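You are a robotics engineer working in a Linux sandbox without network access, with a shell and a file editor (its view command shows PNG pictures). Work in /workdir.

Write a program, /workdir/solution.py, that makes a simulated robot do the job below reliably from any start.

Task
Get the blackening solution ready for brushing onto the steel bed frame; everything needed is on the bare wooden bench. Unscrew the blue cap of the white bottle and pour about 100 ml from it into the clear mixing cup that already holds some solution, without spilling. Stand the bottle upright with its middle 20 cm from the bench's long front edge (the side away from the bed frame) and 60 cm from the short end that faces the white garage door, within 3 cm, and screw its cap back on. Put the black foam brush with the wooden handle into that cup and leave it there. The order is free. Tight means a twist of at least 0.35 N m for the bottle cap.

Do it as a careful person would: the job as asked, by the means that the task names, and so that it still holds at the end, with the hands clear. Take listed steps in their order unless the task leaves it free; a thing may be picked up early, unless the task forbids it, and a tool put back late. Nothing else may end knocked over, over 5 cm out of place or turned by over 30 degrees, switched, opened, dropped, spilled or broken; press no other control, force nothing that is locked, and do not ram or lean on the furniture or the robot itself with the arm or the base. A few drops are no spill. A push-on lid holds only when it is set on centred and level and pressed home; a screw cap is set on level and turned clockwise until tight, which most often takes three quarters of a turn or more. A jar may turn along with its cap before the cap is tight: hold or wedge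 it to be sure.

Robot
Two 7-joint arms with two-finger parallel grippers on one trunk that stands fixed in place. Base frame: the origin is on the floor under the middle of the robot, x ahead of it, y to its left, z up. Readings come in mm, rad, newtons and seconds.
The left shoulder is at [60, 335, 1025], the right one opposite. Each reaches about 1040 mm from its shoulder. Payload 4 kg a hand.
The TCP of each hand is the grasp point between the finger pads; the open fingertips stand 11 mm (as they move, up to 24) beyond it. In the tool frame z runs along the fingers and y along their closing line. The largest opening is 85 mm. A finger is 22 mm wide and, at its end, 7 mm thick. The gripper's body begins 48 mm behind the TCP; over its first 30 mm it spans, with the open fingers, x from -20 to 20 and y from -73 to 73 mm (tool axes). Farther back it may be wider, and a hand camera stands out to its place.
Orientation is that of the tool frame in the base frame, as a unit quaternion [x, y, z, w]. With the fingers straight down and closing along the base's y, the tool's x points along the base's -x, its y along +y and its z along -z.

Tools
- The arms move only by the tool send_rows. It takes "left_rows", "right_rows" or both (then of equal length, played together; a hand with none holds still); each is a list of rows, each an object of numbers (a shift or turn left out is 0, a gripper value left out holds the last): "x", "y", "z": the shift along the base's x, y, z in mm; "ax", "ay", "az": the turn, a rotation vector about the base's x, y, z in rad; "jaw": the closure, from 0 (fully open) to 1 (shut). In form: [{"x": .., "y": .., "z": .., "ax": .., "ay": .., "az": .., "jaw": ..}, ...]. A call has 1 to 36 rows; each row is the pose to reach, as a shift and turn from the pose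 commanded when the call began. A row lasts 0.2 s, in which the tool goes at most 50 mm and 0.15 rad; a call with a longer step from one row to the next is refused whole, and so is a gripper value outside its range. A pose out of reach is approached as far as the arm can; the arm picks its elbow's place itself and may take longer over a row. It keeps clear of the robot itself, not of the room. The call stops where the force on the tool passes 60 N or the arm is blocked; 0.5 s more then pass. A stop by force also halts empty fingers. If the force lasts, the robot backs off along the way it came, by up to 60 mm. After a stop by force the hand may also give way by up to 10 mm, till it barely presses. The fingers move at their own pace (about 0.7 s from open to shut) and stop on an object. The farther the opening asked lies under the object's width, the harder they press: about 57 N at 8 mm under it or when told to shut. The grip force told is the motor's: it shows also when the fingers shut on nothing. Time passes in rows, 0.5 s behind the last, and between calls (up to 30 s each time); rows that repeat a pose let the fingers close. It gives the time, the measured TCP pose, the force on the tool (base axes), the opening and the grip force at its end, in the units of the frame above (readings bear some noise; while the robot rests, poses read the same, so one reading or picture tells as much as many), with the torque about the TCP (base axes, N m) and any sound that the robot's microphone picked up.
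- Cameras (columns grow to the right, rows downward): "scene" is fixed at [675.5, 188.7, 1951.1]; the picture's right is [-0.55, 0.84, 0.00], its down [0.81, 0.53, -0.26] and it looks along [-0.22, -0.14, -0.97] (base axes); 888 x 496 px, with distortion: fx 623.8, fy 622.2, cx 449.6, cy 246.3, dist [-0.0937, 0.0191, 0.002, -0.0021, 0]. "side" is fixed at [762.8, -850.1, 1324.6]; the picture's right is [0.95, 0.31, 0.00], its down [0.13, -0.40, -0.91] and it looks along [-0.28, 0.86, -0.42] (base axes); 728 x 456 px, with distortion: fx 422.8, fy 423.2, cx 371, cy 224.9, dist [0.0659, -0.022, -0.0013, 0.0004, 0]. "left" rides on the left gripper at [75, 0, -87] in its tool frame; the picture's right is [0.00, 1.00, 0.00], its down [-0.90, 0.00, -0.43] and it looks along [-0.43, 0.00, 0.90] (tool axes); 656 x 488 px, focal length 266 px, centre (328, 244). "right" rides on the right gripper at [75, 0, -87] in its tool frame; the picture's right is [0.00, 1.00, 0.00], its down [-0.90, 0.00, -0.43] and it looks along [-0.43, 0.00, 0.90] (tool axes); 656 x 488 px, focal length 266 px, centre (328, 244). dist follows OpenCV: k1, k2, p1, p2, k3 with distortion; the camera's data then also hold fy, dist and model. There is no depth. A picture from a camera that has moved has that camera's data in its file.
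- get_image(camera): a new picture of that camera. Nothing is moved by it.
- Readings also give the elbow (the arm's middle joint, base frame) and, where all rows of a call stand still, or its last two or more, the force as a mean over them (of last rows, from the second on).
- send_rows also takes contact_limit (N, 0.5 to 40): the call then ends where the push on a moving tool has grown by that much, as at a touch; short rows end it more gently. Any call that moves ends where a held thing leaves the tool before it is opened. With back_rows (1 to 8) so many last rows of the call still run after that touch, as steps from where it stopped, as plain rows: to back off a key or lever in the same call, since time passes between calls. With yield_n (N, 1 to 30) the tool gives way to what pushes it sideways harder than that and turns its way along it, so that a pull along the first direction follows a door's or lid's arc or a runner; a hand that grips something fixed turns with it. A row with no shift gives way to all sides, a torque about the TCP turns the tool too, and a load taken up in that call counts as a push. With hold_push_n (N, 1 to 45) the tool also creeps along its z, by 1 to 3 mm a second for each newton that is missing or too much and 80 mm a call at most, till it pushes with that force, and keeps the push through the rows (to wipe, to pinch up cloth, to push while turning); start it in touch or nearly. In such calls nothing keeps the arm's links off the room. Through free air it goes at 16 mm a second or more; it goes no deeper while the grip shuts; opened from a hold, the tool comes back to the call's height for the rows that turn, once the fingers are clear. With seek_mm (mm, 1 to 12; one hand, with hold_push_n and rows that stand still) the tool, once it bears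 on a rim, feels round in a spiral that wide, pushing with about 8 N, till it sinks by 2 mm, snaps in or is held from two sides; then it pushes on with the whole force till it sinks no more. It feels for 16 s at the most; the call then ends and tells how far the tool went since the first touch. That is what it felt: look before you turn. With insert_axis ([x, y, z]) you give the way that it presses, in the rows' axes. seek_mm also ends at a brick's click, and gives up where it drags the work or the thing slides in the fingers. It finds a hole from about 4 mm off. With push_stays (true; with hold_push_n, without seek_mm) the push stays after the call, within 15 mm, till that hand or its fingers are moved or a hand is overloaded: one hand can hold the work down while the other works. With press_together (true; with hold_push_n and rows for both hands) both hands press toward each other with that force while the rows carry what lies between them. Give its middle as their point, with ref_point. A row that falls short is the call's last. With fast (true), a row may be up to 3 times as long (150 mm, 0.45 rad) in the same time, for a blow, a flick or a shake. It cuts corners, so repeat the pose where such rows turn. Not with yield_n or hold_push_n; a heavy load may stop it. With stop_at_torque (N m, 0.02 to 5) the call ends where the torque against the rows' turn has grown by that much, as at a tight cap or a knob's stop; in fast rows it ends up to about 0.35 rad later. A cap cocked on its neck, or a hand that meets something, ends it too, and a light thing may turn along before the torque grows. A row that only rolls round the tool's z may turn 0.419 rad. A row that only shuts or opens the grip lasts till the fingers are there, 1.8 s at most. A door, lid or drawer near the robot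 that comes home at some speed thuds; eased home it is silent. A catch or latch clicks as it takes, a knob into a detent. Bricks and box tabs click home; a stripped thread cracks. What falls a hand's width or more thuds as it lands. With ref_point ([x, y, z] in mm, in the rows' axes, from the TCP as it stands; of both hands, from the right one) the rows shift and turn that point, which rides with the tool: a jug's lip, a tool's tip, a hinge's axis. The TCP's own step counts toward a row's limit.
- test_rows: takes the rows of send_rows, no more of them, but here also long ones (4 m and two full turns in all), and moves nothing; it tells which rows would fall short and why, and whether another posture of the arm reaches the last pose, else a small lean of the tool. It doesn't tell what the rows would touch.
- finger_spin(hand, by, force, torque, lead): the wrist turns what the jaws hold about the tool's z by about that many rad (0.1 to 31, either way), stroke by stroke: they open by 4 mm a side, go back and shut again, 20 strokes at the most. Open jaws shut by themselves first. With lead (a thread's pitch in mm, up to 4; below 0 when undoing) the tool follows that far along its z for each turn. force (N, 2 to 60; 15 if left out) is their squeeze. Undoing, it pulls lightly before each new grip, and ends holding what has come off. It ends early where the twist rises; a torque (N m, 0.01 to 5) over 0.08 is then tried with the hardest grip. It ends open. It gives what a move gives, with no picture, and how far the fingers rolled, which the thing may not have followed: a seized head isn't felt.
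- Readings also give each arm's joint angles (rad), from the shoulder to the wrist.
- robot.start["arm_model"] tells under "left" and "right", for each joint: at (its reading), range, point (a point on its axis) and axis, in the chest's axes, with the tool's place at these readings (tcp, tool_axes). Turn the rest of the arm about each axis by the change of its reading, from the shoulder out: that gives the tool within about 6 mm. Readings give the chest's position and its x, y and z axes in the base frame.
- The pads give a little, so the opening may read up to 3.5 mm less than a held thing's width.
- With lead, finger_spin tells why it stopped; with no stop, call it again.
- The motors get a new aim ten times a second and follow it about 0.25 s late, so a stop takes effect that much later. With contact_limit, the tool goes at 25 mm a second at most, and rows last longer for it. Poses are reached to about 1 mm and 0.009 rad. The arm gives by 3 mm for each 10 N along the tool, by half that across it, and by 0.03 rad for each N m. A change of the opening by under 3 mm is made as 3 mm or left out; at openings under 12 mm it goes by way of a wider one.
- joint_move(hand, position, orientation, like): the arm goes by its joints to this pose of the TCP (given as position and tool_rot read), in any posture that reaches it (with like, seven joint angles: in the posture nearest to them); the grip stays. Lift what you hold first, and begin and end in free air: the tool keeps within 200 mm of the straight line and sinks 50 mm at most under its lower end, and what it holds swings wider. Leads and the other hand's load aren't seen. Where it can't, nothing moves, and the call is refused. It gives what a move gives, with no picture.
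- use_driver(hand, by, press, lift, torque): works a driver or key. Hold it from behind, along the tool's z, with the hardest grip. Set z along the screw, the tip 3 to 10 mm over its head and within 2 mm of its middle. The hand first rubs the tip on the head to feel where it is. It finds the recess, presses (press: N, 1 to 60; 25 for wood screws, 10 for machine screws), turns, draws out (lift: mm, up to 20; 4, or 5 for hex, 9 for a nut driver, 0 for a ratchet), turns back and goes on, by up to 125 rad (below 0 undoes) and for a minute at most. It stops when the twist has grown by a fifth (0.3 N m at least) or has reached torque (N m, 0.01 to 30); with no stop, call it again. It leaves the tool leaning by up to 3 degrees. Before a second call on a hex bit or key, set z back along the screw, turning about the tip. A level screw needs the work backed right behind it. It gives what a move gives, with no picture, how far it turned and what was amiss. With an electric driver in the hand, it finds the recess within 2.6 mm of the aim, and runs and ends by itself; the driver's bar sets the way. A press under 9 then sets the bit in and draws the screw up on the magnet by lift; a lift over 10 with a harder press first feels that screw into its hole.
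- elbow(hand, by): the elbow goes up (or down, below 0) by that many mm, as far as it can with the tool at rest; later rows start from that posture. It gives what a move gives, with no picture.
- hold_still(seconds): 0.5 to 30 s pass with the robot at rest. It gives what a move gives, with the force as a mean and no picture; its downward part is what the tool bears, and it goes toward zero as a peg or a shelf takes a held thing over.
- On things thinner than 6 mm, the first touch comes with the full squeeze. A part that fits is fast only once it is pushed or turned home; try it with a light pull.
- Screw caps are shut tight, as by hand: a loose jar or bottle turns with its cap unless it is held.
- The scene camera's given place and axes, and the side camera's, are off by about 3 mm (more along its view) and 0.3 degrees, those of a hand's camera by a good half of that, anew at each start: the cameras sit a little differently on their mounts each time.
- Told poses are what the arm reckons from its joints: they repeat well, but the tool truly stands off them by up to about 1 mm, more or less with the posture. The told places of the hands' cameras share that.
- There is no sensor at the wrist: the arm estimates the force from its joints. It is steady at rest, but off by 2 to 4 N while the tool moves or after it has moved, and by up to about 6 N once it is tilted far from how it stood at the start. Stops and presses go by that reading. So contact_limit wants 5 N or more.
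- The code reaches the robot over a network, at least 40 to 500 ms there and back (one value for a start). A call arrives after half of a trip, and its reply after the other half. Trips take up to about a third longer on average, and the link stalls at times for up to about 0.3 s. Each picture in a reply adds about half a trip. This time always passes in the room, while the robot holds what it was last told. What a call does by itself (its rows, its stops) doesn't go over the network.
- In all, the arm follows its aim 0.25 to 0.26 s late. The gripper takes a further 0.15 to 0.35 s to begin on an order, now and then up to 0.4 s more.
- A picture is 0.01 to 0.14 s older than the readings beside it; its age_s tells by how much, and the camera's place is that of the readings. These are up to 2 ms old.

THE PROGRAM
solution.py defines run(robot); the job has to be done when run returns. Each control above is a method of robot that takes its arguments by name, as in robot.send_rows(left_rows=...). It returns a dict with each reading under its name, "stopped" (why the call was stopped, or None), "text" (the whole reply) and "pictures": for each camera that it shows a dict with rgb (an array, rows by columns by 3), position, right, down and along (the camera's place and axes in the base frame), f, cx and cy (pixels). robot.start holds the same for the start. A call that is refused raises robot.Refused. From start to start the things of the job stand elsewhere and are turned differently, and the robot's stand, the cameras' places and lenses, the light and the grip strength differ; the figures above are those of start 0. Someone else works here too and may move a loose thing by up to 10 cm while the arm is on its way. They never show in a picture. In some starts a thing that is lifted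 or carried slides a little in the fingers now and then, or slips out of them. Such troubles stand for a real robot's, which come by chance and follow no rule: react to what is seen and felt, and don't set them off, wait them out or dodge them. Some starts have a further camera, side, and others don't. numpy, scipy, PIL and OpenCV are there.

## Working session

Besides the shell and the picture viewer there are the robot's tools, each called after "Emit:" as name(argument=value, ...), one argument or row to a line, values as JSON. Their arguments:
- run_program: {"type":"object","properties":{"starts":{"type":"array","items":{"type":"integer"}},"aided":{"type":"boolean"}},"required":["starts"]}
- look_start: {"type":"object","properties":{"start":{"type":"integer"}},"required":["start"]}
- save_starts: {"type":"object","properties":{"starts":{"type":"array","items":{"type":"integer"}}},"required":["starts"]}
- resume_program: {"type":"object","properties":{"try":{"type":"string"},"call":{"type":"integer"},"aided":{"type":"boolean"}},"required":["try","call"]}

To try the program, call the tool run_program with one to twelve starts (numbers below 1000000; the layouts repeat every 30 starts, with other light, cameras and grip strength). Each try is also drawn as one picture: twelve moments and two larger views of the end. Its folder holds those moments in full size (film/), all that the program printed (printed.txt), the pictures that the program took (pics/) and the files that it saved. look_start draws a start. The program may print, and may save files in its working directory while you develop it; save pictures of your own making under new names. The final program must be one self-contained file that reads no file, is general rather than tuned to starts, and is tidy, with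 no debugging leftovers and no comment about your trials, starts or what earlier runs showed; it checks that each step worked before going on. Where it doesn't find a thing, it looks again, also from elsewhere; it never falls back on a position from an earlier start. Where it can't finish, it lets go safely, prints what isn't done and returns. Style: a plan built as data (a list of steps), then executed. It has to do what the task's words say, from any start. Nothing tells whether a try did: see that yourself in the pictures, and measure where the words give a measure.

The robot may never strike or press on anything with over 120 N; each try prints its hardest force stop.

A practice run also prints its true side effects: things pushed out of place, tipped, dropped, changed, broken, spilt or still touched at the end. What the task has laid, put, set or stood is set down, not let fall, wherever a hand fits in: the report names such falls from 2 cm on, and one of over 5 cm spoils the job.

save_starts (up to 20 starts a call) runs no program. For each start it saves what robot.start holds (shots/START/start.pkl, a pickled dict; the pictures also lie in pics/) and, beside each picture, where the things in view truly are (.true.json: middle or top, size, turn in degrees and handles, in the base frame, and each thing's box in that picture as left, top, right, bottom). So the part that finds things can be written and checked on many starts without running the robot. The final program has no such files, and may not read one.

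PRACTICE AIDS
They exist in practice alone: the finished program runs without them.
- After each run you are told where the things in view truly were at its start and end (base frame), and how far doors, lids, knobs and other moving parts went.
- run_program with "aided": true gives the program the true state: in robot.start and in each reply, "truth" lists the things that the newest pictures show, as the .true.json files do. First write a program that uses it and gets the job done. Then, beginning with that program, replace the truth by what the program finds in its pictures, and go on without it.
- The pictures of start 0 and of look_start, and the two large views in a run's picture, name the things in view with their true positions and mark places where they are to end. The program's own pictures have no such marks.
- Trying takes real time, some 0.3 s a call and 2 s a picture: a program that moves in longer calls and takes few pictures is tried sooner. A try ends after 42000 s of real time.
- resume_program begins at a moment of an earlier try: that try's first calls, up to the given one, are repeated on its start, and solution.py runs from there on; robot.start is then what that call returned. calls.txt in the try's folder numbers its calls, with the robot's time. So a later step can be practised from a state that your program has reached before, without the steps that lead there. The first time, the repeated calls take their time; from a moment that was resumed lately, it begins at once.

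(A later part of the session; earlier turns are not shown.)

View /workdir/pics/z.png

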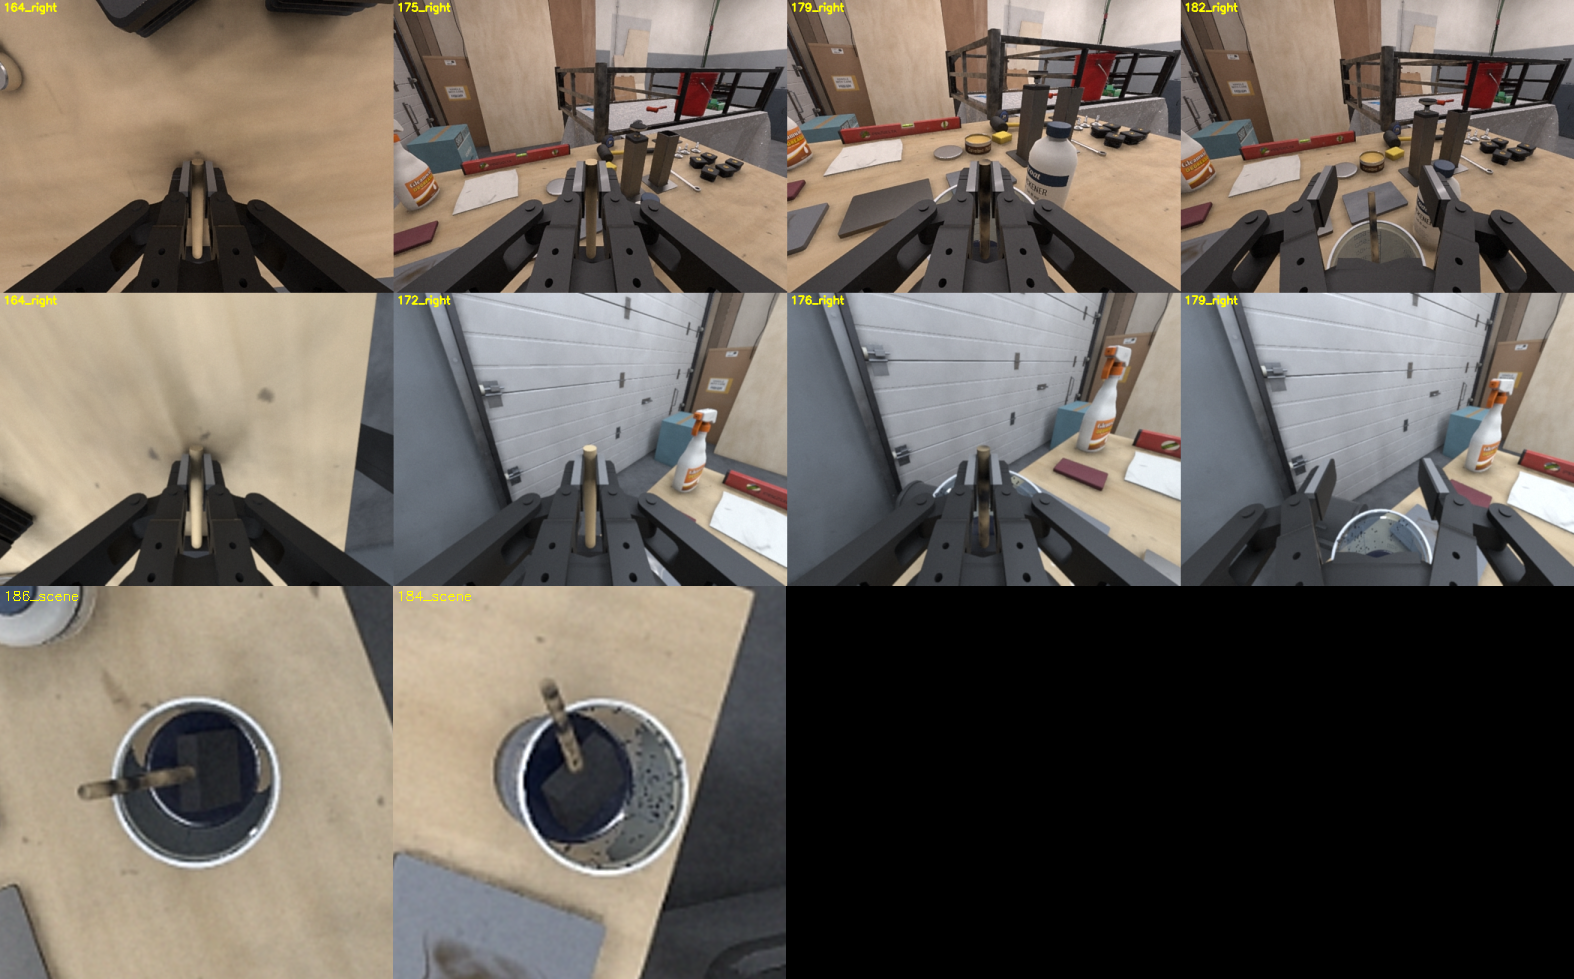

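```bash
cd /workdir && wc -l src/* && cat src/build.sh && cat src/a_head.py src/b_arm.py
```

```text
  123 src/a_head.py
  135 src/b_arm.py
    6 src/build.sh
  168 src/c_view.py
  227 src/d_find.py
  226 src/e_hand.py
  302 src/f_plan.py
  506 src/g_job.py
 1693 total
#!/bin/bash
# build.sh [final] [extra files] -> solution.py
cd /workdir
if [ "$1" = final ]; then cat src/*.py | grep -v '#dbg' > solution.py
else cat src/*.py "$@" > solution.py; fi
python3 -m py_compile solution.py && wc -l solution.py
"""Gets the blackening solution ready: uncap the bottle, pour 100 ml, cap it, stand it in its place, put the brush in.

The left hand holds the bottle from the side. The right hand works the cap, watches the level in the cup with its
camera while the left one pours, and handles the brush. Lengths are in mm and angles in rad, in the base frame.
"""
from collections import namedtuple

import cv2
import numpy as np
from scipy import ndimage
from scipy.spatial.transform import Rotation

# What is asked.
POUR_ML = 100.0
GOAL_FROM_FRONT, GOAL_FROM_END = 200.0, 600.0
CAP_TWIST = 0.55

# The things. Outlines are (height, radius).
BENCH_TOP = 800.0
BOTTLE = np.array([(0, 36), (120, 36), (137, 30), (150, 14.2), (168, 13.3)])
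BOTTLE_RADIUS, NECK_TOP, NECK_RADIUS = 36.0, 168.0, 13.3
CAP_TOP, CAP_HEIGHT, CAP_RADIUS = 171.0, 16.0, 16.5
CUP = np.array([(0, 38.5), (60, 43.5), (118, 49.0)])
RIM_HEIGHT, RIM_RADIUS = 122.0, 51.0
BRUSH_LENGTH, FOAM_LENGTH, FOAM_WIDTH, FOAM_HEIGHT, HANDLE_RADIUS = 175.0, 65.0, 50.0, 16.0, 5.5

UP = np.array([0.0, 0.0, 1.0])
rad = np.radians


np.set_printoptions(precision=2, suppress=True, linewidth=170)  #dbg
def note(*a): print("   ", *a)  #dbg
class Trouble(Exception):
    """A step did not work."""


class Refusal(Trouble):
    """The robot has not taken a call."""


# ---------------------------------------------------------------- geometry

def norm(v):
    return np.linalg.norm(v, axis=-1)


def heading(yaw):
    yaw = np.asarray(yaw, float)
    return np.stack([np.cos(yaw), np.sin(yaw), np.zeros_like(yaw)], -1)


def wrap(angle):
    return (angle + np.pi) % (2 * np.pi) - np.pi


def turn(axis, angle):
    """Rotation matrices about unit axes; both arguments broadcast."""
    v = np.asarray(axis, float) * np.asarray(angle, float)[..., None]
    return Rotation.from_rotvec(v.reshape(-1, 3)).as_matrix().reshape(v.shape + (3,))


def turn_vector(R):
    return Rotation.from_matrix(R.reshape(-1, 3, 3)).as_rotvec().reshape(R.shape[:-1])


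def apply(R, v):
    return (R @ np.asarray(v, float)[..., None])[..., 0]


def tool_axes(yaw, pitch, roll=0.0):
    """The tool pointing toward yaw, pitch below level; unrolled, its camera is on top."""
    return turn(UP, yaw) @ turn((0, 1, 0), np.pi / 2 + np.asarray(pitch)) @ turn(UP, np.pi + np.asarray(roll))


def on_bench(xy, height=0.0):
    xy = np.asarray(xy, float)[..., :2]
    return np.concatenate([xy, np.zeros_like(xy[..., :1])], -1) + (BENCH_TOP + np.asarray(height))[..., None] * UP


def grid(*axes):
    """All combinations of the values, one flat array for each axis."""
    return [a.ravel() for a in np.meshgrid(*axes, indexing="ij")]


def place_balls(balls, p, R):
    """Balls (x, y, z, radius) of a body, with that body at the poses p, R."""
    centres = p[..., None, :] + balls[:, :3] @ np.swapaxes(R, -1, -2)
    return np.concatenate([centres, np.broadcast_to(balls[:, 3:], centres.shape[:-1] + (1,))], -1)


def rings(outline, foot, axes=np.eye(3)):
    """Points round a body with this outline."""
    circle = heading(rad(np.arange(0, 360, 22.5)))
    return foot + np.vstack([height * UP + radius * circle for height, radius in outline]) @ axes.T


def finger_reach(opening):
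    """How far the fingertips stand beyond the TCP."""
    return np.sqrt(57.15 ** 2 - (opening / 2 - 5.2) ** 2) - 32.3


def hand_balls(opening, fingers=True):
    """The hand and wrist as balls in the tool frame."""
    half, tip = opening / 2, finger_reach(opening)
    balls = [(0, 0, -70, 26), (0, 0, -104, 40), (0, 0, -140, 43), (80, 0, -101, 22), (-46, 0, -101, 24),
             (0, 0, -185, 48), (0, 0, -230, 48), (0, 0, -270, 50), (0, 0, -310, 58)]
    for s in (-1, 1):
        balls += [(64, 26 * s, -153, 24), (0, (half + 15) * s, tip - 56, 21), (0, (38 + 0.4 * half) * s, -76, 22)]
        if fingers:
            balls += [(0, (half + 4) * s, tip - 9, 12), (0, (half + 6) * s, tip - 29, 13)]
    return np.array(balls, float)


def hand_blocks(opening):
    """The parts of the hand that its own camera sees, as convex bodies in the tool frame."""
    half, tip = opening / 2, finger_reach(opening)
    blocks = [[(20, -45, -52), (20, 45, -52), (38, -45, -76), (38, 45, -76)]]
    for s in (-1, 1):
        blocks += [[(12, s * (half - 1), tip + 1), (12, s * (half + 8), tip + 1),
                    (12, s * (half - 1), tip - 38), (12, s * (half + 15), tip - 38)],
                   [(15, s * (half - 1), tip - 38), (15, s * (half + 30), tip - 44), (15, s * (half + 60), -76),
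                    (20, s * (half - 2), tip - 50), (20, s * 8, -76)]]
    return [np.vstack([block, np.multiply(block, (-1, 1, 1))]) for block in blocks]


class Arm:
    """One arm's kinematics, from the model that the robot tells."""

    def __init__(self, start, name):
        model = start["arm_model"][name]
        axes, chest = np.array(start["chest axes"]), np.array(start["chest position"])
        self.zero = np.array(model["at"])
        self.limit = np.array(model["range"])[:, 1]
        self.points = np.array(model["point"]) @ axes + chest
        self.axes = np.array(model["axis"]) @ axes
        self.axes /= norm(self.axes)[:, None]
        self.tcp = np.array(model["tcp"]) @ axes + chest
        self.tool = Rotation.from_matrix((np.array(model["tool_axes"]) @ axes).T).as_matrix()
        self.shoulder = np.append(self.points[0, :2], self.points[1, 2])
        links = np.diff([self.points[1], self.points[3], self.points[5], self.tcp], axis=0)
        self.lengths = norm(links)
        mast = [(-50, 0, z, 60) for z in range(850, 1700, 100)]
        self.stand = np.array(mast + [(self.shoulder[0], side * self.shoulder[1], z, 60) for side in (-1, 1) for z in (820, 900)])
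        self.sense = np.ones(7)
        self.sense[::2] = np.sign(np.sum(self.axes[::2] * np.vstack([UP, links]), 1))

    def forward(self, q):
        """TCP, tool axes and elbow at these joint angles."""
        R, shift = np.eye(3), np.zeros(3)
        for j in range(7):
            point = apply(R, self.points[j]) + shift
            if j == 3:
                elbow = point
            R = R @ turn(self.axes[j], q[..., j] - self.zero[j])
            shift = point - apply(R, self.points[j])
        return apply(R, self.tcp) + shift, R @ self.tool, elbow

    def solve(self, p, R):
        """Joint angles with the elbow up, the elbow, and the ease: how far (mm) the pose is from any limit."""
        upper, fore, tool = self.lengths
        span = p - tool * R[..., 2] - self.shoulder
        length = norm(span)
        q1 = np.arctan2(span[..., 1], span[..., 0])
        q4 = np.arccos(np.clip((length ** 2 - upper ** 2 - fore ** 2) / (2 * upper * fore), -1, 1))
        q2 = np.arctan2(norm(span[..., :2]), span[..., 2]) - np.arctan2(fore * np.sin(q4), upper + fore * np.cos(q4))
        M = np.swapaxes(turn(UP, q1) @ turn((0, 1, 0), q2 + q4), -1, -2) @ R @ turn(UP, np.pi)
        level = 1 - 2 * R[..., 2, 2] ** 2
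        bend = np.where(M[..., 0, 2] < 0.9 * level * np.abs(M[..., 1, 2]), -1.0, 1.0)
        q5 = np.arctan2(bend * M[..., 1, 2], bend * M[..., 0, 2])
        q6 = bend * np.arccos(np.clip(M[..., 2, 2], -1, 1))
        q7 = np.arctan2(bend * M[..., 2, 1], -bend * M[..., 2, 0])
        q = np.stack([q1, q2, np.zeros_like(q1), q4, q5, q6, q7], -1) * self.sense
        elbow = self.shoulder + upper * (np.sin(q2)[..., None] * heading(q1) + np.cos(q2)[..., None] * UP)
        ease = np.minimum(1.5 * (upper + fore - length), 150 * (self.limit - np.abs(q)).min(-1))
        return q, elbow, ease

    def balls(self, p, R, elbow, hand):
        """The hand's balls at these poses, with the forearm and the upper arm."""
        wrist = p - self.lengths[2] * R[..., 2]
        share = np.array([0.25, 0.5, 0.75, 1.0])[:, None]
        centres = np.concatenate([wrist[..., None, :] + share * (elbow - wrist)[..., None, :],
                                  elbow[..., None, :] + 0.8 * share * (self.shoulder - elbow)[..., None, :]], -2)
        links = np.concatenate([centres, np.full(centres.shape[:-1] + (1,), 60.0)], -1)
        return np.concatenate([place_balls(hand, p, R), links], -2)


class Bench:
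    """The bench top: its front corner on the garage door's side, and the direction away from its front edge."""

    def __init__(self, corner, yaw):
        self.corner, self.yaw = np.asarray(corner, float), yaw
        self.axes = np.array([heading(yaw)[:2], heading(yaw - np.pi / 2)[:2]])

    def point(self, from_front, from_end):
        return self.corner + np.stack([from_front, from_end], -1) @ self.axes

    def measure(self, xy):
        """Distances from the front edge and from the end."""
        return (np.asarray(xy)[..., :2] - self.corner) @ self.axes.T


class Room:
    """What the arms have to keep clear of: the bench, the clutter on it and the things of the job."""
    CELL, FIRST, SHAPE = 10.0, np.array([-100.0, -200.0, 0.0]), (75, 170, 50)

    def __init__(self, bench):
        self.bench = bench
        self.heights, self.distance = np.zeros(self.SHAPE[:2]), np.full(self.SHAPE, 1000.0)
        self.bottle = self.cup = self.brush = self.cap = None

    def set_clutter(self, heights):
        """Low heights count as flat, since a flat thing hides as much wood as a low tent over it would."""
        self.heights = heights
        likely = np.interp(heights, (0, 20, 90, 180, 240), (0, 15, 20, 180, 240))
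        free = np.arange(self.SHAPE[2]) * self.CELL >= likely[..., None]
        if not free.all():
            self.distance = ndimage.distance_transform_edt(free) * self.CELL - self.CELL / 2

    def cells(self):
        """The bench points that the clutter's heights belong to."""
        index = np.indices(self.SHAPE[:2]) * self.CELL
        return self.bench.point(index[0] + self.FIRST[0], index[1] + self.FIRST[1])

    def posts(self, skip):
        """The things of the job as upright cylinders (x, y, radius, height)."""
        posts = []
        if self.bottle is not None and "bottle" not in skip:
            posts += [(*self.bottle, BOTTLE_RADIUS, 140), (*self.bottle, CAP_RADIUS, CAP_TOP)]
        if self.cup is not None and "cup" not in skip:
            posts += [(*self.cup, RIM_RADIUS + 2, RIM_HEIGHT + 2)]
        if self.cap is not None and "cap" not in skip:
            posts += [(*self.cap, CAP_RADIUS, CAP_HEIGHT)]
        if self.brush is not None and "brush" not in skip:
            for along, radius in ((-78, 10), (-58, 10), (-38, 10), (-18, 10), (2, 10), (42, 31), (68, 31)):
                posts += [(*(self.brush[:2] + along * heading(self.brush[2])[:2]), radius, FOAM_HEIGHT)]
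        return posts

    def clearance(self, balls, skip=()):
        """The least gap between each set of balls and the room, leaving out what skip names."""
        flat, height = self.bench.measure(balls), balls[..., 2] - BENCH_TOP
        index = (np.concatenate([flat, height[..., None]], -1) - self.FIRST) / self.CELL
        gap = ndimage.map_coordinates(self.distance, np.moveaxis(index, -1, 0), order=1, mode="nearest")
        if "bench" not in skip:
            gap = np.minimum(gap, height)
        for x, y, radius, top in self.posts(skip):
            side, above = norm(balls[..., :2] - (x, y)) - radius, height - top
            outside = np.hypot(np.maximum(side, 0), np.maximum(above, 0))
            gap = np.minimum(gap, outside + np.minimum(np.maximum(side, above), 0))
        return (gap - balls[..., 3]).min(-1)


def gap_between(balls, others):
    """The least gap between each set of balls and one other set."""
    x, y, z, radius = np.ascontiguousarray(np.moveaxis(balls, -1, 0), np.float32)
    gap = np.full(x.shape, np.inf, np.float32)
    for ox, oy, oz, other_radius in np.asarray(others, np.float32):
        np.minimum(gap, np.sqrt((x - ox) ** 2 + (y - oy) ** 2 + (z - oz) ** 2) - other_radius, out=gap)
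    return (gap - radius).min(-1)
```

```bash
cd /workdir && cat src/c_view.py src/d_find.py
```

```text
# ---------------------------------------------------------------- seeing

CLIPPED = 249


def ramp(value, low, high):
    return np.clip((value - low) / (high - low), 0, 1)


class View:
    """One picture with its camera, leaving out what the convex bodies in_front hide.

    Colours are scaled so that the bench's wood always looks the same.
    """
    WOOD = np.array([205.0, 176.0, 134.0])

    def __init__(self, picture, in_front=()):
        self.origin = np.array(picture["position"], float)
        self.axes = np.array([picture["right"], picture["down"], picture["along"]], float)
        self.focal = np.array([picture["f"], picture.get("fy", picture["f"])], float)
        self.centre = np.array([picture["cx"], picture["cy"]], float) - 0.5
        self.lens = np.array(picture.get("dist", np.zeros(5)), float)
        rgb = cv2.GaussianBlur(np.asarray(picture["rgb"], np.float32), (0, 0), 0.7)
        self.size = np.array(rgb.shape[1::-1])
        clipped = rgb.max(2) > CLIPPED
        rgb = rgb * self.balance(rgb)
        self.light = light = rgb.mean(2)
        self.warmth = warmth = (rgb[..., 0] - rgb[..., 2]) / (rgb.sum(2) + 30)
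        self.wood = np.maximum(ramp(warmth, 0.085, 0.11) * ramp(warmth, 0.21, 0.18) * ramp(light, 100, 130), clipped)
        self.white = ramp(warmth, 0.105, 0.08) * ramp(warmth, -0.02, 0.005) * ramp(light, 90, 135)
        self.blue = ramp(warmth, 0.005, -0.035)
        self.cool = ramp(warmth, 0.09, 0.05) * ramp(light, 200, 170)
        self.dark = ramp(light, 100, 75) * ramp(warmth, -0.05, -0.02)
        self.tone = np.log(light + 15)
        self.slopes = np.dstack([cv2.Sobel(channel, cv2.CV_32F, dx, 1 - dx, scale=1 / 8)
                                 for dx in (1, 0) for channel in (self.tone, 4 * cv2.GaussianBlur(warmth, (0, 0), 1))])
        self.open = np.zeros(light.shape, np.float32)
        self.open[1:-1, 1:-1] = 1
        for points in in_front:
            pixels = self.project(points)
            pixels = pixels[pixels[:, 0] > -999]
            if len(pixels) > 2:
                cv2.fillConvexPoly(self.open, cv2.convexHull(np.round(pixels).astype(np.int32)), 0)

    def balance(self, rgb):
        """Channel gains, from the warmest of the pixels that look at bench height in front of the robot."""
        v, u = np.mgrid[0:self.size[1]:4, 0:self.size[0]:4].reshape(2, -1)
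        rays = np.c_[(np.c_[u, v] - self.centre) / self.focal, np.ones(len(u))] @ self.axes
        hits = self.origin + rays * (BENCH_TOP - self.origin[2]) / np.minimum(rays[:, 2:], -1e-3)
        ahead = np.all((hits[:, :2] > (430, -800)) & (hits[:, :2] < (1300, 600)), 1)
        colours = rgb[v, u][ahead]
        if len(colours) < 100:
            return np.float32(1)
        colours = colours[colours[:, 0] >= 0.65 * np.percentile(colours[:, 0], 95)]
        if np.sum(colours.max(1) <= CLIPPED) >= 30:
            colours = colours[colours.max(1) <= CLIPPED]
        excess = colours[:, 0] - colours[:, 2]
        top = np.percentile(excess, 95)
        return (self.WOOD / np.maximum(np.median(colours[excess >= top - 0.25 * abs(top)], 0), 40)).astype(np.float32)

    def project(self, points):
        """Pixels of points; those behind the camera or far outside its view come out as -1000."""
        c = (np.asarray(points) - self.origin) @ self.axes.T
        x, y = np.moveaxis(c[..., :2] / np.maximum(c[..., 2:], 1e-3), -1, 0)
        r2 = np.minimum(x * x + y * y, 9.0)
        k1, k2, p1, p2, k3 = self.lens
        gain = 1 + r2 * (k1 + r2 * (k2 + r2 * k3))
        bent = np.stack([x * gain + 2 * p1 * x * y + p2 * (r2 + 2 * x * x),
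                         y * gain + 2 * p2 * x * y + p1 * (r2 + 2 * y * y)], -1)
        return np.where((r2 < 3.5)[..., None], bent * self.focal + self.centre, -1000.0)

    def inside(self, pixels):
        return self.at(self.open, pixels) > 0.99

    @staticmethod
    def at(image, pixels):
        """The image's values at the pixels, 0 outside it."""
        flat = np.asarray(pixels, np.float32).reshape(-1, 2)
        rows = np.concatenate([flat, np.zeros((1024 - len(flat) % 1024, 2), np.float32)]).reshape(-1, 1024, 2)
        values = cv2.remap(image, rows, None, cv2.INTER_LINEAR).reshape((-1,) + image.shape[2:])
        return values[:len(flat)].reshape(pixels.shape[:-1] + image.shape[2:])

    def sample(self, image, points):
        return self.at(image, self.project(points))

    def grain(self, point):
        """The size of a pixel at that point."""
        return norm(point - self.origin) / self.focal[0]

    def across(self, points, along):
        """Pixels of points on a curve, and the unit normals of its image."""
        pixels = self.project(points)
        tangent = self.project(points + 0.5 * along) - pixels
        return pixels, tangent[..., ::-1] * (1, -1) / (norm(tangent)[..., None] + 1e-9)

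    def edge(self, curve):
        """How well (0 to 1) the picture shows an edge along a curve, by the part of it that lies in view."""
        points, along, real = curve
        pixels, normal = self.across(points, along)
        slopes = self.at(self.slopes, pixels)
        strength = norm(slopes[..., :2] * normal[..., :1] + slopes[..., 2:] * normal[..., 1:])
        return self.mean(strength / (strength + 0.05), real & self.inside(pixels))

    def ridge(self, curve, half_width):
        """How well the picture shows a bright line along a curve."""
        points, along, real = curve
        pixels, normal = self.across(points, along)
        aside = normal * np.maximum(1.0 + half_width / self.grain(points), 2.0)[..., None]
        rise = self.at(self.tone, pixels) - (self.at(self.tone, pixels + aside) + self.at(self.tone, pixels - aside)) / 2
        return self.mean(rise / (np.abs(rise) + 0.15), real & self.inside(pixels + aside) & self.inside(pixels - aside))

    def share(self, image, points):
        """The mean of an image over the points that lie in view."""
        pixels = self.project(points)
        return self.mean(self.at(image, pixels), self.inside(pixels), 0.9)

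    @staticmethod
    def mean(values, valid, least=0.6):
        return (values * valid).sum(-1) / np.maximum(valid.sum(-1), least * valid.shape[-1])


class Round:
    """Round bodies (a foot point and an axis each) as a camera sees them; angle 0 faces the camera."""

    def __init__(self, view, foot, axis=UP):
        self.foot, self.axis = foot[..., None, :], np.broadcast_to(axis, foot.shape)[..., None, :]
        to_camera = view.origin - self.foot
        self.camera_height = np.sum(to_camera * self.axis, -1)
        flat = to_camera - self.camera_height[..., None] * self.axis
        self.camera_radius = norm(flat) + 1e-6
        self.front = flat / self.camera_radius[..., None]
        self.side = np.cross(self.axis, self.front)

    def spoke(self, angle):
        return np.cos(angle)[..., None] * self.front + np.sin(angle)[..., None] * self.side

    def points(self, height, radius, angle):
        height, radius = np.asarray(height, float), np.asarray(radius, float)
        return self.foot + height[..., None] * self.axis + radius[..., None] * self.spoke(angle)

    def hoop(self, height, radius, first=-180, last=180, count=24):
        """A curve round the body between two angles in degrees."""
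        angle = rad(first + (np.arange(count) + 0.5) * (last - first) / count)
        return self.points(height, radius, angle), self.spoke(angle + np.pi / 2), True

    def flanks(self, outline, heights):
        """The two curves along which the body stands out against what is behind it."""
        height, hand = grid(heights, (-1, 1))
        radius = np.interp(height, *outline.T)
        slope = (np.interp(height + 0.1, *outline.T) - radius) / 0.1
        cosine = (radius - slope * (height - self.camera_height)) / self.camera_radius
        angle = hand * np.arccos(np.clip(cosine, -1, 1))
        return self.points(height, radius, angle), self.axis + slope[:, None] * self.spoke(angle), np.abs(cosine) < 0.95


def best_of(score, poses):
    values = np.concatenate([score(poses[i:i + 4000]) for i in range(0, len(poses), 4000)])
    return poses[np.argmax(values)], values.max()


def polish(score, pose, steps, rounds=4):
    """Climbs to the best score near a pose on ever finer grids."""
    pattern = np.stack(grid(*[np.linspace(-1, 1, 7)] * len(pose)), -1)
    for k in range(rounds):
        pose, value = best_of(score, pose + pattern * np.asarray(steps) * 0.45 ** k)
    return pose, value


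def most_agreeing(values, width):
    """Which of the values lie in the fullest window of that width."""
    order = np.sort(values)
    first = order[np.argmax(np.searchsorted(order, order + width) - np.arange(len(order)))]
    return (values >= first) & (values <= first + width)


def find_bench(views):
    """The bench by its front edge and its left end, or None where the views don't show both."""
    step = 3.0
    cells = np.stack(np.meshgrid(np.arange(250, 1100, step), np.arange(-1000, 1100, step), indexing="ij"), -1)
    fronts, ends = [np.zeros((0, 2))], [np.zeros((0, 2))]
    for view in views:
        pixels = view.project(on_bench(cells))
        seen = view.inside(pixels)
        parts, count = ndimage.label(ndimage.binary_opening(view.at(view.wood, pixels) > 0.5, iterations=3))
        if count == 0:
            continue
        top = parts == 1 + np.argmax(np.bincount(parts.ravel())[1:])
        j = np.flatnonzero(top.any(0))
        i = top.argmax(0)[j]
        fronts.append(cells[i, j][(i > 4) & seen[i - 4, j]] - (step / 2, 0))
        i = np.flatnonzero(top.any(1))
        j = top.shape[1] - 1 - top[:, ::-1].argmax(1)[i]
        ends.append(cells[i, j][seen[i, np.minimum(j + 6, top.shape[1] - 1)]] + (0, step / 2))
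    fronts, ends = np.vstack(fronts), np.vstack(ends)
    if len(fronts) < 150 or len(ends) < 30:
        return None
    yaw = max(rad(np.arange(-25, 25, 0.25)), key=lambda a: most_agreeing(fronts @ heading(a)[:2], 12).sum())
    fronts = fronts[most_agreeing(fronts @ heading(yaw)[:2], 16)]
    yaw = -np.arctan(np.polyfit(fronts[:, 1], fronts[:, 0], 1)[0])
    back, left = heading(yaw)[:2], heading(yaw + np.pi / 2)[:2]
    front = np.mean(fronts @ back)
    ends = ends[(ends @ back < front + 300) & (ends @ left > np.percentile(fronts @ left, 99) - 30)] @ left
    if len(ends) < 25 or most_agreeing(ends, 16).sum() < 25:
        return None
    return Bench(front * back + ends[most_agreeing(ends, 16)].mean() * left, yaw)


def find_clutter(views, room):
    """How high other things than those of the job may stand on each bench cell; the first view is from above."""
    cells = room.cells()
    bare = np.any([view.sample(view.wood, on_bench(cells)) >= 0.5 for view in views], 0)
    hull = cv2.convexHull(np.argwhere(ndimage.binary_opening(bare, iterations=2))[:, ::-1].astype(np.int32))
    covered = ndimage.binary_erosion(cv2.fillConvexPoly(np.zeros(bare.shape, np.uint8), hull, 1))
    covered &= np.all(room.bench.measure(cells) > 15, -1)
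    eye = views[0].origin
    for x, y, radius, top in room.posts(()):
        for height in np.linspace(0, top, 6):
            behind = eye[:2] + ((x, y) - eye[:2]) * (eye[2] - BENCH_TOP) / (eye[2] - BENCH_TOP - height)
            covered &= norm(cells - behind) > 1.15 * radius + 12
    return carve(views, room, 240.0 * covered)


def carve(views, room, heights):
    """The heights, cut down to where one of the views sees bare wood through them."""
    cells, carved, covered = room.cells(), np.zeros(heights.shape), heights > 0
    for level in np.arange(0, heights.max(), 20.0):
        for view in views:
            covered[covered] = view.sample(view.wood, on_bench(cells[covered], level)) < 0.5
        covered = ndimage.binary_opening(covered & (heights > level), np.ones((2, 2)))
        carved[covered] = level + 20
    return carved


CAP = np.array([(0, CAP_RADIUS), (CAP_HEIGHT, CAP_RADIUS)])
HANDLE = np.array([(0, HANDLE_RADIUS), (BRUSH_LENGTH, HANDLE_RADIUS)])


def cap_score(view, foot, axis=UP):
    """How well the blue cap fits, with the middle of its lower edge at each foot."""
    cap = Round(view, foot, axis)
    from_above = ramp(np.abs(cap.camera_height - CAP_HEIGHT / 2) / cap.camera_radius, 0.3, 0.8)[..., 0]
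    angle = rad(np.arange(-150, 181, 30.0))
    blue = (from_above * view.share(view.blue, cap.points(CAP_HEIGHT, 11, angle))
            + (1 - from_above) * view.share(view.blue, cap.points(8, CAP_RADIUS, angle / 3.5)))
    edges = (2 * view.edge(cap.hoop(CAP_HEIGHT, CAP_RADIUS, 100, 260, 12)) * from_above
             + 2 * view.edge(cap.flanks(CAP, np.arange(2.0, 15, 3))) * (1 - from_above)
             + view.edge(cap.hoop(0, CAP_RADIUS, -75, 75, 12)))
    return (0.25 + 0.75 * blue) * edges / 3


def body_score(view, foot, axis=UP, lowest=10):
    """How well the bottle's white body fits, with the middle of its bottom at each foot."""
    body = Round(view, foot, axis)
    height, angle = grid((128, 136, 143), rad(np.arange(-60, 61, 30.0)))
    from_above = ramp((body.camera_height - 120) / body.camera_radius, 1.5, 3)[..., 0]
    angle = angle * (1 + from_above[..., None])
    white = view.share(view.white, body.points(height, np.interp(height, *BOTTLE.T), angle))
    edges = (view.edge(body.hoop(120, BOTTLE_RADIUS, 70, 290, 16)) * from_above
             + view.edge(body.flanks(BOTTLE, np.linspace(lowest, 153, 18))) * (1 - from_above))
    return (0.2 + 0.8 * white ** 2) * edges


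def mouth_score(view, xy):
    """How well the standing bottle's open mouth fits each place, seen from above."""
    neck = Round(view, on_bench(xy))
    dark = view.share(view.dark, neck.points(NECK_TOP, 0.6 * NECK_RADIUS, rad(np.arange(0, 360, 30.0))))
    return (0.25 + 0.75 * dark) * view.edge(neck.hoop(NECK_TOP, NECK_RADIUS - 1.2))


def top_score(view, xy):
    """How well the cap on the standing bottle fits each place."""
    return cap_score(view, on_bench(xy, CAP_TOP - CAP_HEIGHT))


def loose_cap_score(view, xy):
    return cap_score(view, on_bench(xy))


def bottle_score(view, xy):
    return np.sqrt(body_score(view, on_bench(xy)) * top_score(view, xy))


def open_bottle_score(view, xy):
    from_above = view.origin[2] > BENCH_TOP + NECK_TOP + 80
    body = body_score(view, on_bench(xy))
    return np.sqrt(body * mouth_score(view, xy)) if from_above else body


def cup_score(view, xy):
    cup = Round(view, on_bench(xy))
    height, angle = grid((40, 70, 100), rad(np.arange(-40, 41, 20.0)))
    inside = cup.points(height, 0.8 * np.interp(height, *CUP.T), angle)
    cool = view.share(view.cool, inside)
    from_side = ramp(cup.camera_radius / cup.camera_height, 0.5, 1.2)[..., 0]
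    rim = view.ridge(cup.hoop(RIM_HEIGHT, RIM_RADIUS, count=36), 3.0)
    wall = view.edge(cup.flanks(CUP, np.arange(10.0, 115, 8))) + 0.5 * view.edge(cup.hoop(0, CUP[0, 1], -60, 60, 10))
    return (0.25 + 0.75 * cool) * (rim * (1 - 0.6 * from_side) + 0.5 * wall * from_side)


def foam_score(view, xy):
    """How much a dark patch of the foam's size stands alone on the wood at each place."""
    ring = heading(rad(np.arange(0, 360, 30.0)))
    centre = on_bench(xy, FOAM_HEIGHT / 2)[..., None, :]
    return view.share(view.dark, centre + np.vstack([3 * ring[::3], 19 * ring])) * view.share(view.wood, centre + 56 * ring)


def brush_score(view, poses):
    """How well the lying brush fits each (x, y, direction of the foam), x and y being its middle."""
    along, aside = heading(poses[..., 2:]), heading(poses[..., 2:] + np.pi / 2)

    def points(a, b, height):
        a, b = grid(a, b)
        return on_bench(poses[..., None, :2], height) + a[:, None] * along + b[:, None] * aside

    tip, root, half = BRUSH_LENGTH / 2, BRUSH_LENGTH / 2 - FOAM_LENGTH, FOAM_WIDTH / 2
    lengthwise = np.linspace(root + 6, tip - 6, 5)
    dark = view.share(view.dark, points(lengthwise, np.linspace(5 - half, half - 5, 5), 12))
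    sides = view.edge((points(lengthwise, (-half, half), 10), along, True))
    ends = view.edge((points((root, tip), (5 - half, 13 - half, half - 13, half - 5), 8), aside, True))
    axis = points(np.linspace(6 - tip, root - 8, 12), (0,), FOAM_HEIGHT / 2)
    handle = view.ridge((axis, along, True), 1.3 * HANDLE_RADIUS) * view.share(view.wood, axis)
    return dark ** 2 * (0.25 * sides + 0.15 * ends + 0.8 * handle)


def places(room, near, radius, step):
    """A grid of bench points round a place, or over the front part of the bench where there is none."""
    if near is None:
        return room.bench.point(*grid(np.arange(0, 420, step), np.arange(0, 1400, step)))
    offsets = np.arange(-radius, radius + step, step)
    return np.stack(grid(offsets, offsets), -1) + near[:2]


def find_round(score, view, room, near=None, radius=0):
    """The best place for a round thing, and its score."""
    middle = room.bench.point(150, 600) if near is None else near
    step = np.clip(2.2 * view.grain(on_bench(middle, 100)), 1.0, 4.0)
    xy, _ = best_of(lambda p: score(view, p), places(room, near, radius, step))
    return polish(lambda p: score(view, p), xy, (2 * step, 2 * step))


def find_brush(view, room, near=None, radius=0):
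    """The best pose for the brush, and its score."""
    spots = places(room, near, radius + BRUSH_LENGTH / 2, 5.0)
    values = foam_score(view, spots)
    step = np.clip(2.0 * view.grain(on_bench(spots[np.argmax(values)])), 1.5, 3.0)
    dx, dy, yaw = grid(np.arange(-9, 9.1, step), np.arange(-9, 9.1, step), rad(np.arange(0, 360, 3.0)))
    offsets = np.c_[np.c_[dx, dy] - (BRUSH_LENGTH - FOAM_LENGTH) / 2 * heading(yaw)[:, :2], yaw]
    found = [] if near is None else [polish(lambda p: brush_score(view, p), near, (14, 14, 0.15), 5)]
    for _ in range(4):
        spot = spots[np.argmax(values)]
        pose, _ = best_of(lambda p: brush_score(view, p), np.append(spot, 0) + offsets)
        found.append(polish(lambda p: brush_score(view, p), pose, (4, 4, 0.06)))
        values[norm(spots - spot) < 35] = 0
        if values.max() < 0.2:
            break
    return max(found, key=lambda f: f[1])


def find_level(view, cup):
    """The height at which the liquid meets the cup's far wall, seen over the rim, and how clear (0 to 1) that is."""
    heights, angles = np.arange(8, 95, 0.25), rad(np.arange(100, 261, 2.5))
    wall = Round(view, on_bench(cup))
    points = wall.points(heights[:, None], np.interp(heights, *CUP.T)[:, None] - 1, angles)
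    pixels, normal = view.across(points, wall.spoke(angles + np.pi / 2))
    share = (BENCH_TOP + RIM_HEIGHT - points[..., 2:]) / (view.origin[2] - points[..., 2:])
    seen = view.inside(pixels) & (norm((points + share * (view.origin - points))[..., :2] - cup) < RIM_RADIUS - 7)
    slopes = view.at(view.slopes, pixels)
    strength = norm(slopes[..., :2] * normal[..., :1] + slopes[..., 2:] * normal[..., 1:])
    profile = view.mean(strength / (strength + 0.15), seen, 0.2)
    k = np.argmax(profile)
    near = slice(max(k - 16, 0), k + 17)
    weights = np.maximum(profile[near] - 0.7 * profile[k], 1e-9)
    return np.sum(heights[near] * weights) / weights.sum(), profile[k] - np.median(profile)


def cup_volume(level):
    """The millilitres in the cup at that level."""
    heights = np.linspace(0, level, 50)
    return np.pi * np.mean((np.interp(heights, *CUP.T) - 1) ** 2) * level / 1000


def retained(tilt):
    """The millilitres that the bottle can hold at that tilt."""
    heights = np.arange(1.5, NECK_TOP, 1.0)
    radii = np.interp(heights, *BOTTLE.T) - 1
    chord = np.clip(((NECK_TOP - heights) / np.tan(tilt) - (NECK_RADIUS - 1)) / radii, -1, 1)
    return np.sum(radii ** 2 * (np.pi - np.arccos(chord) + chord * np.sqrt(1 - chord ** 2))) / 1000


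def tilt_for(millilitres):
    """The tilt at which the bottle holds just so much."""
    tilts = rad(np.arange(112, 39, -1.0))
    return np.interp(millilitres, [retained(tilt) for tilt in tilts], tilts)
```

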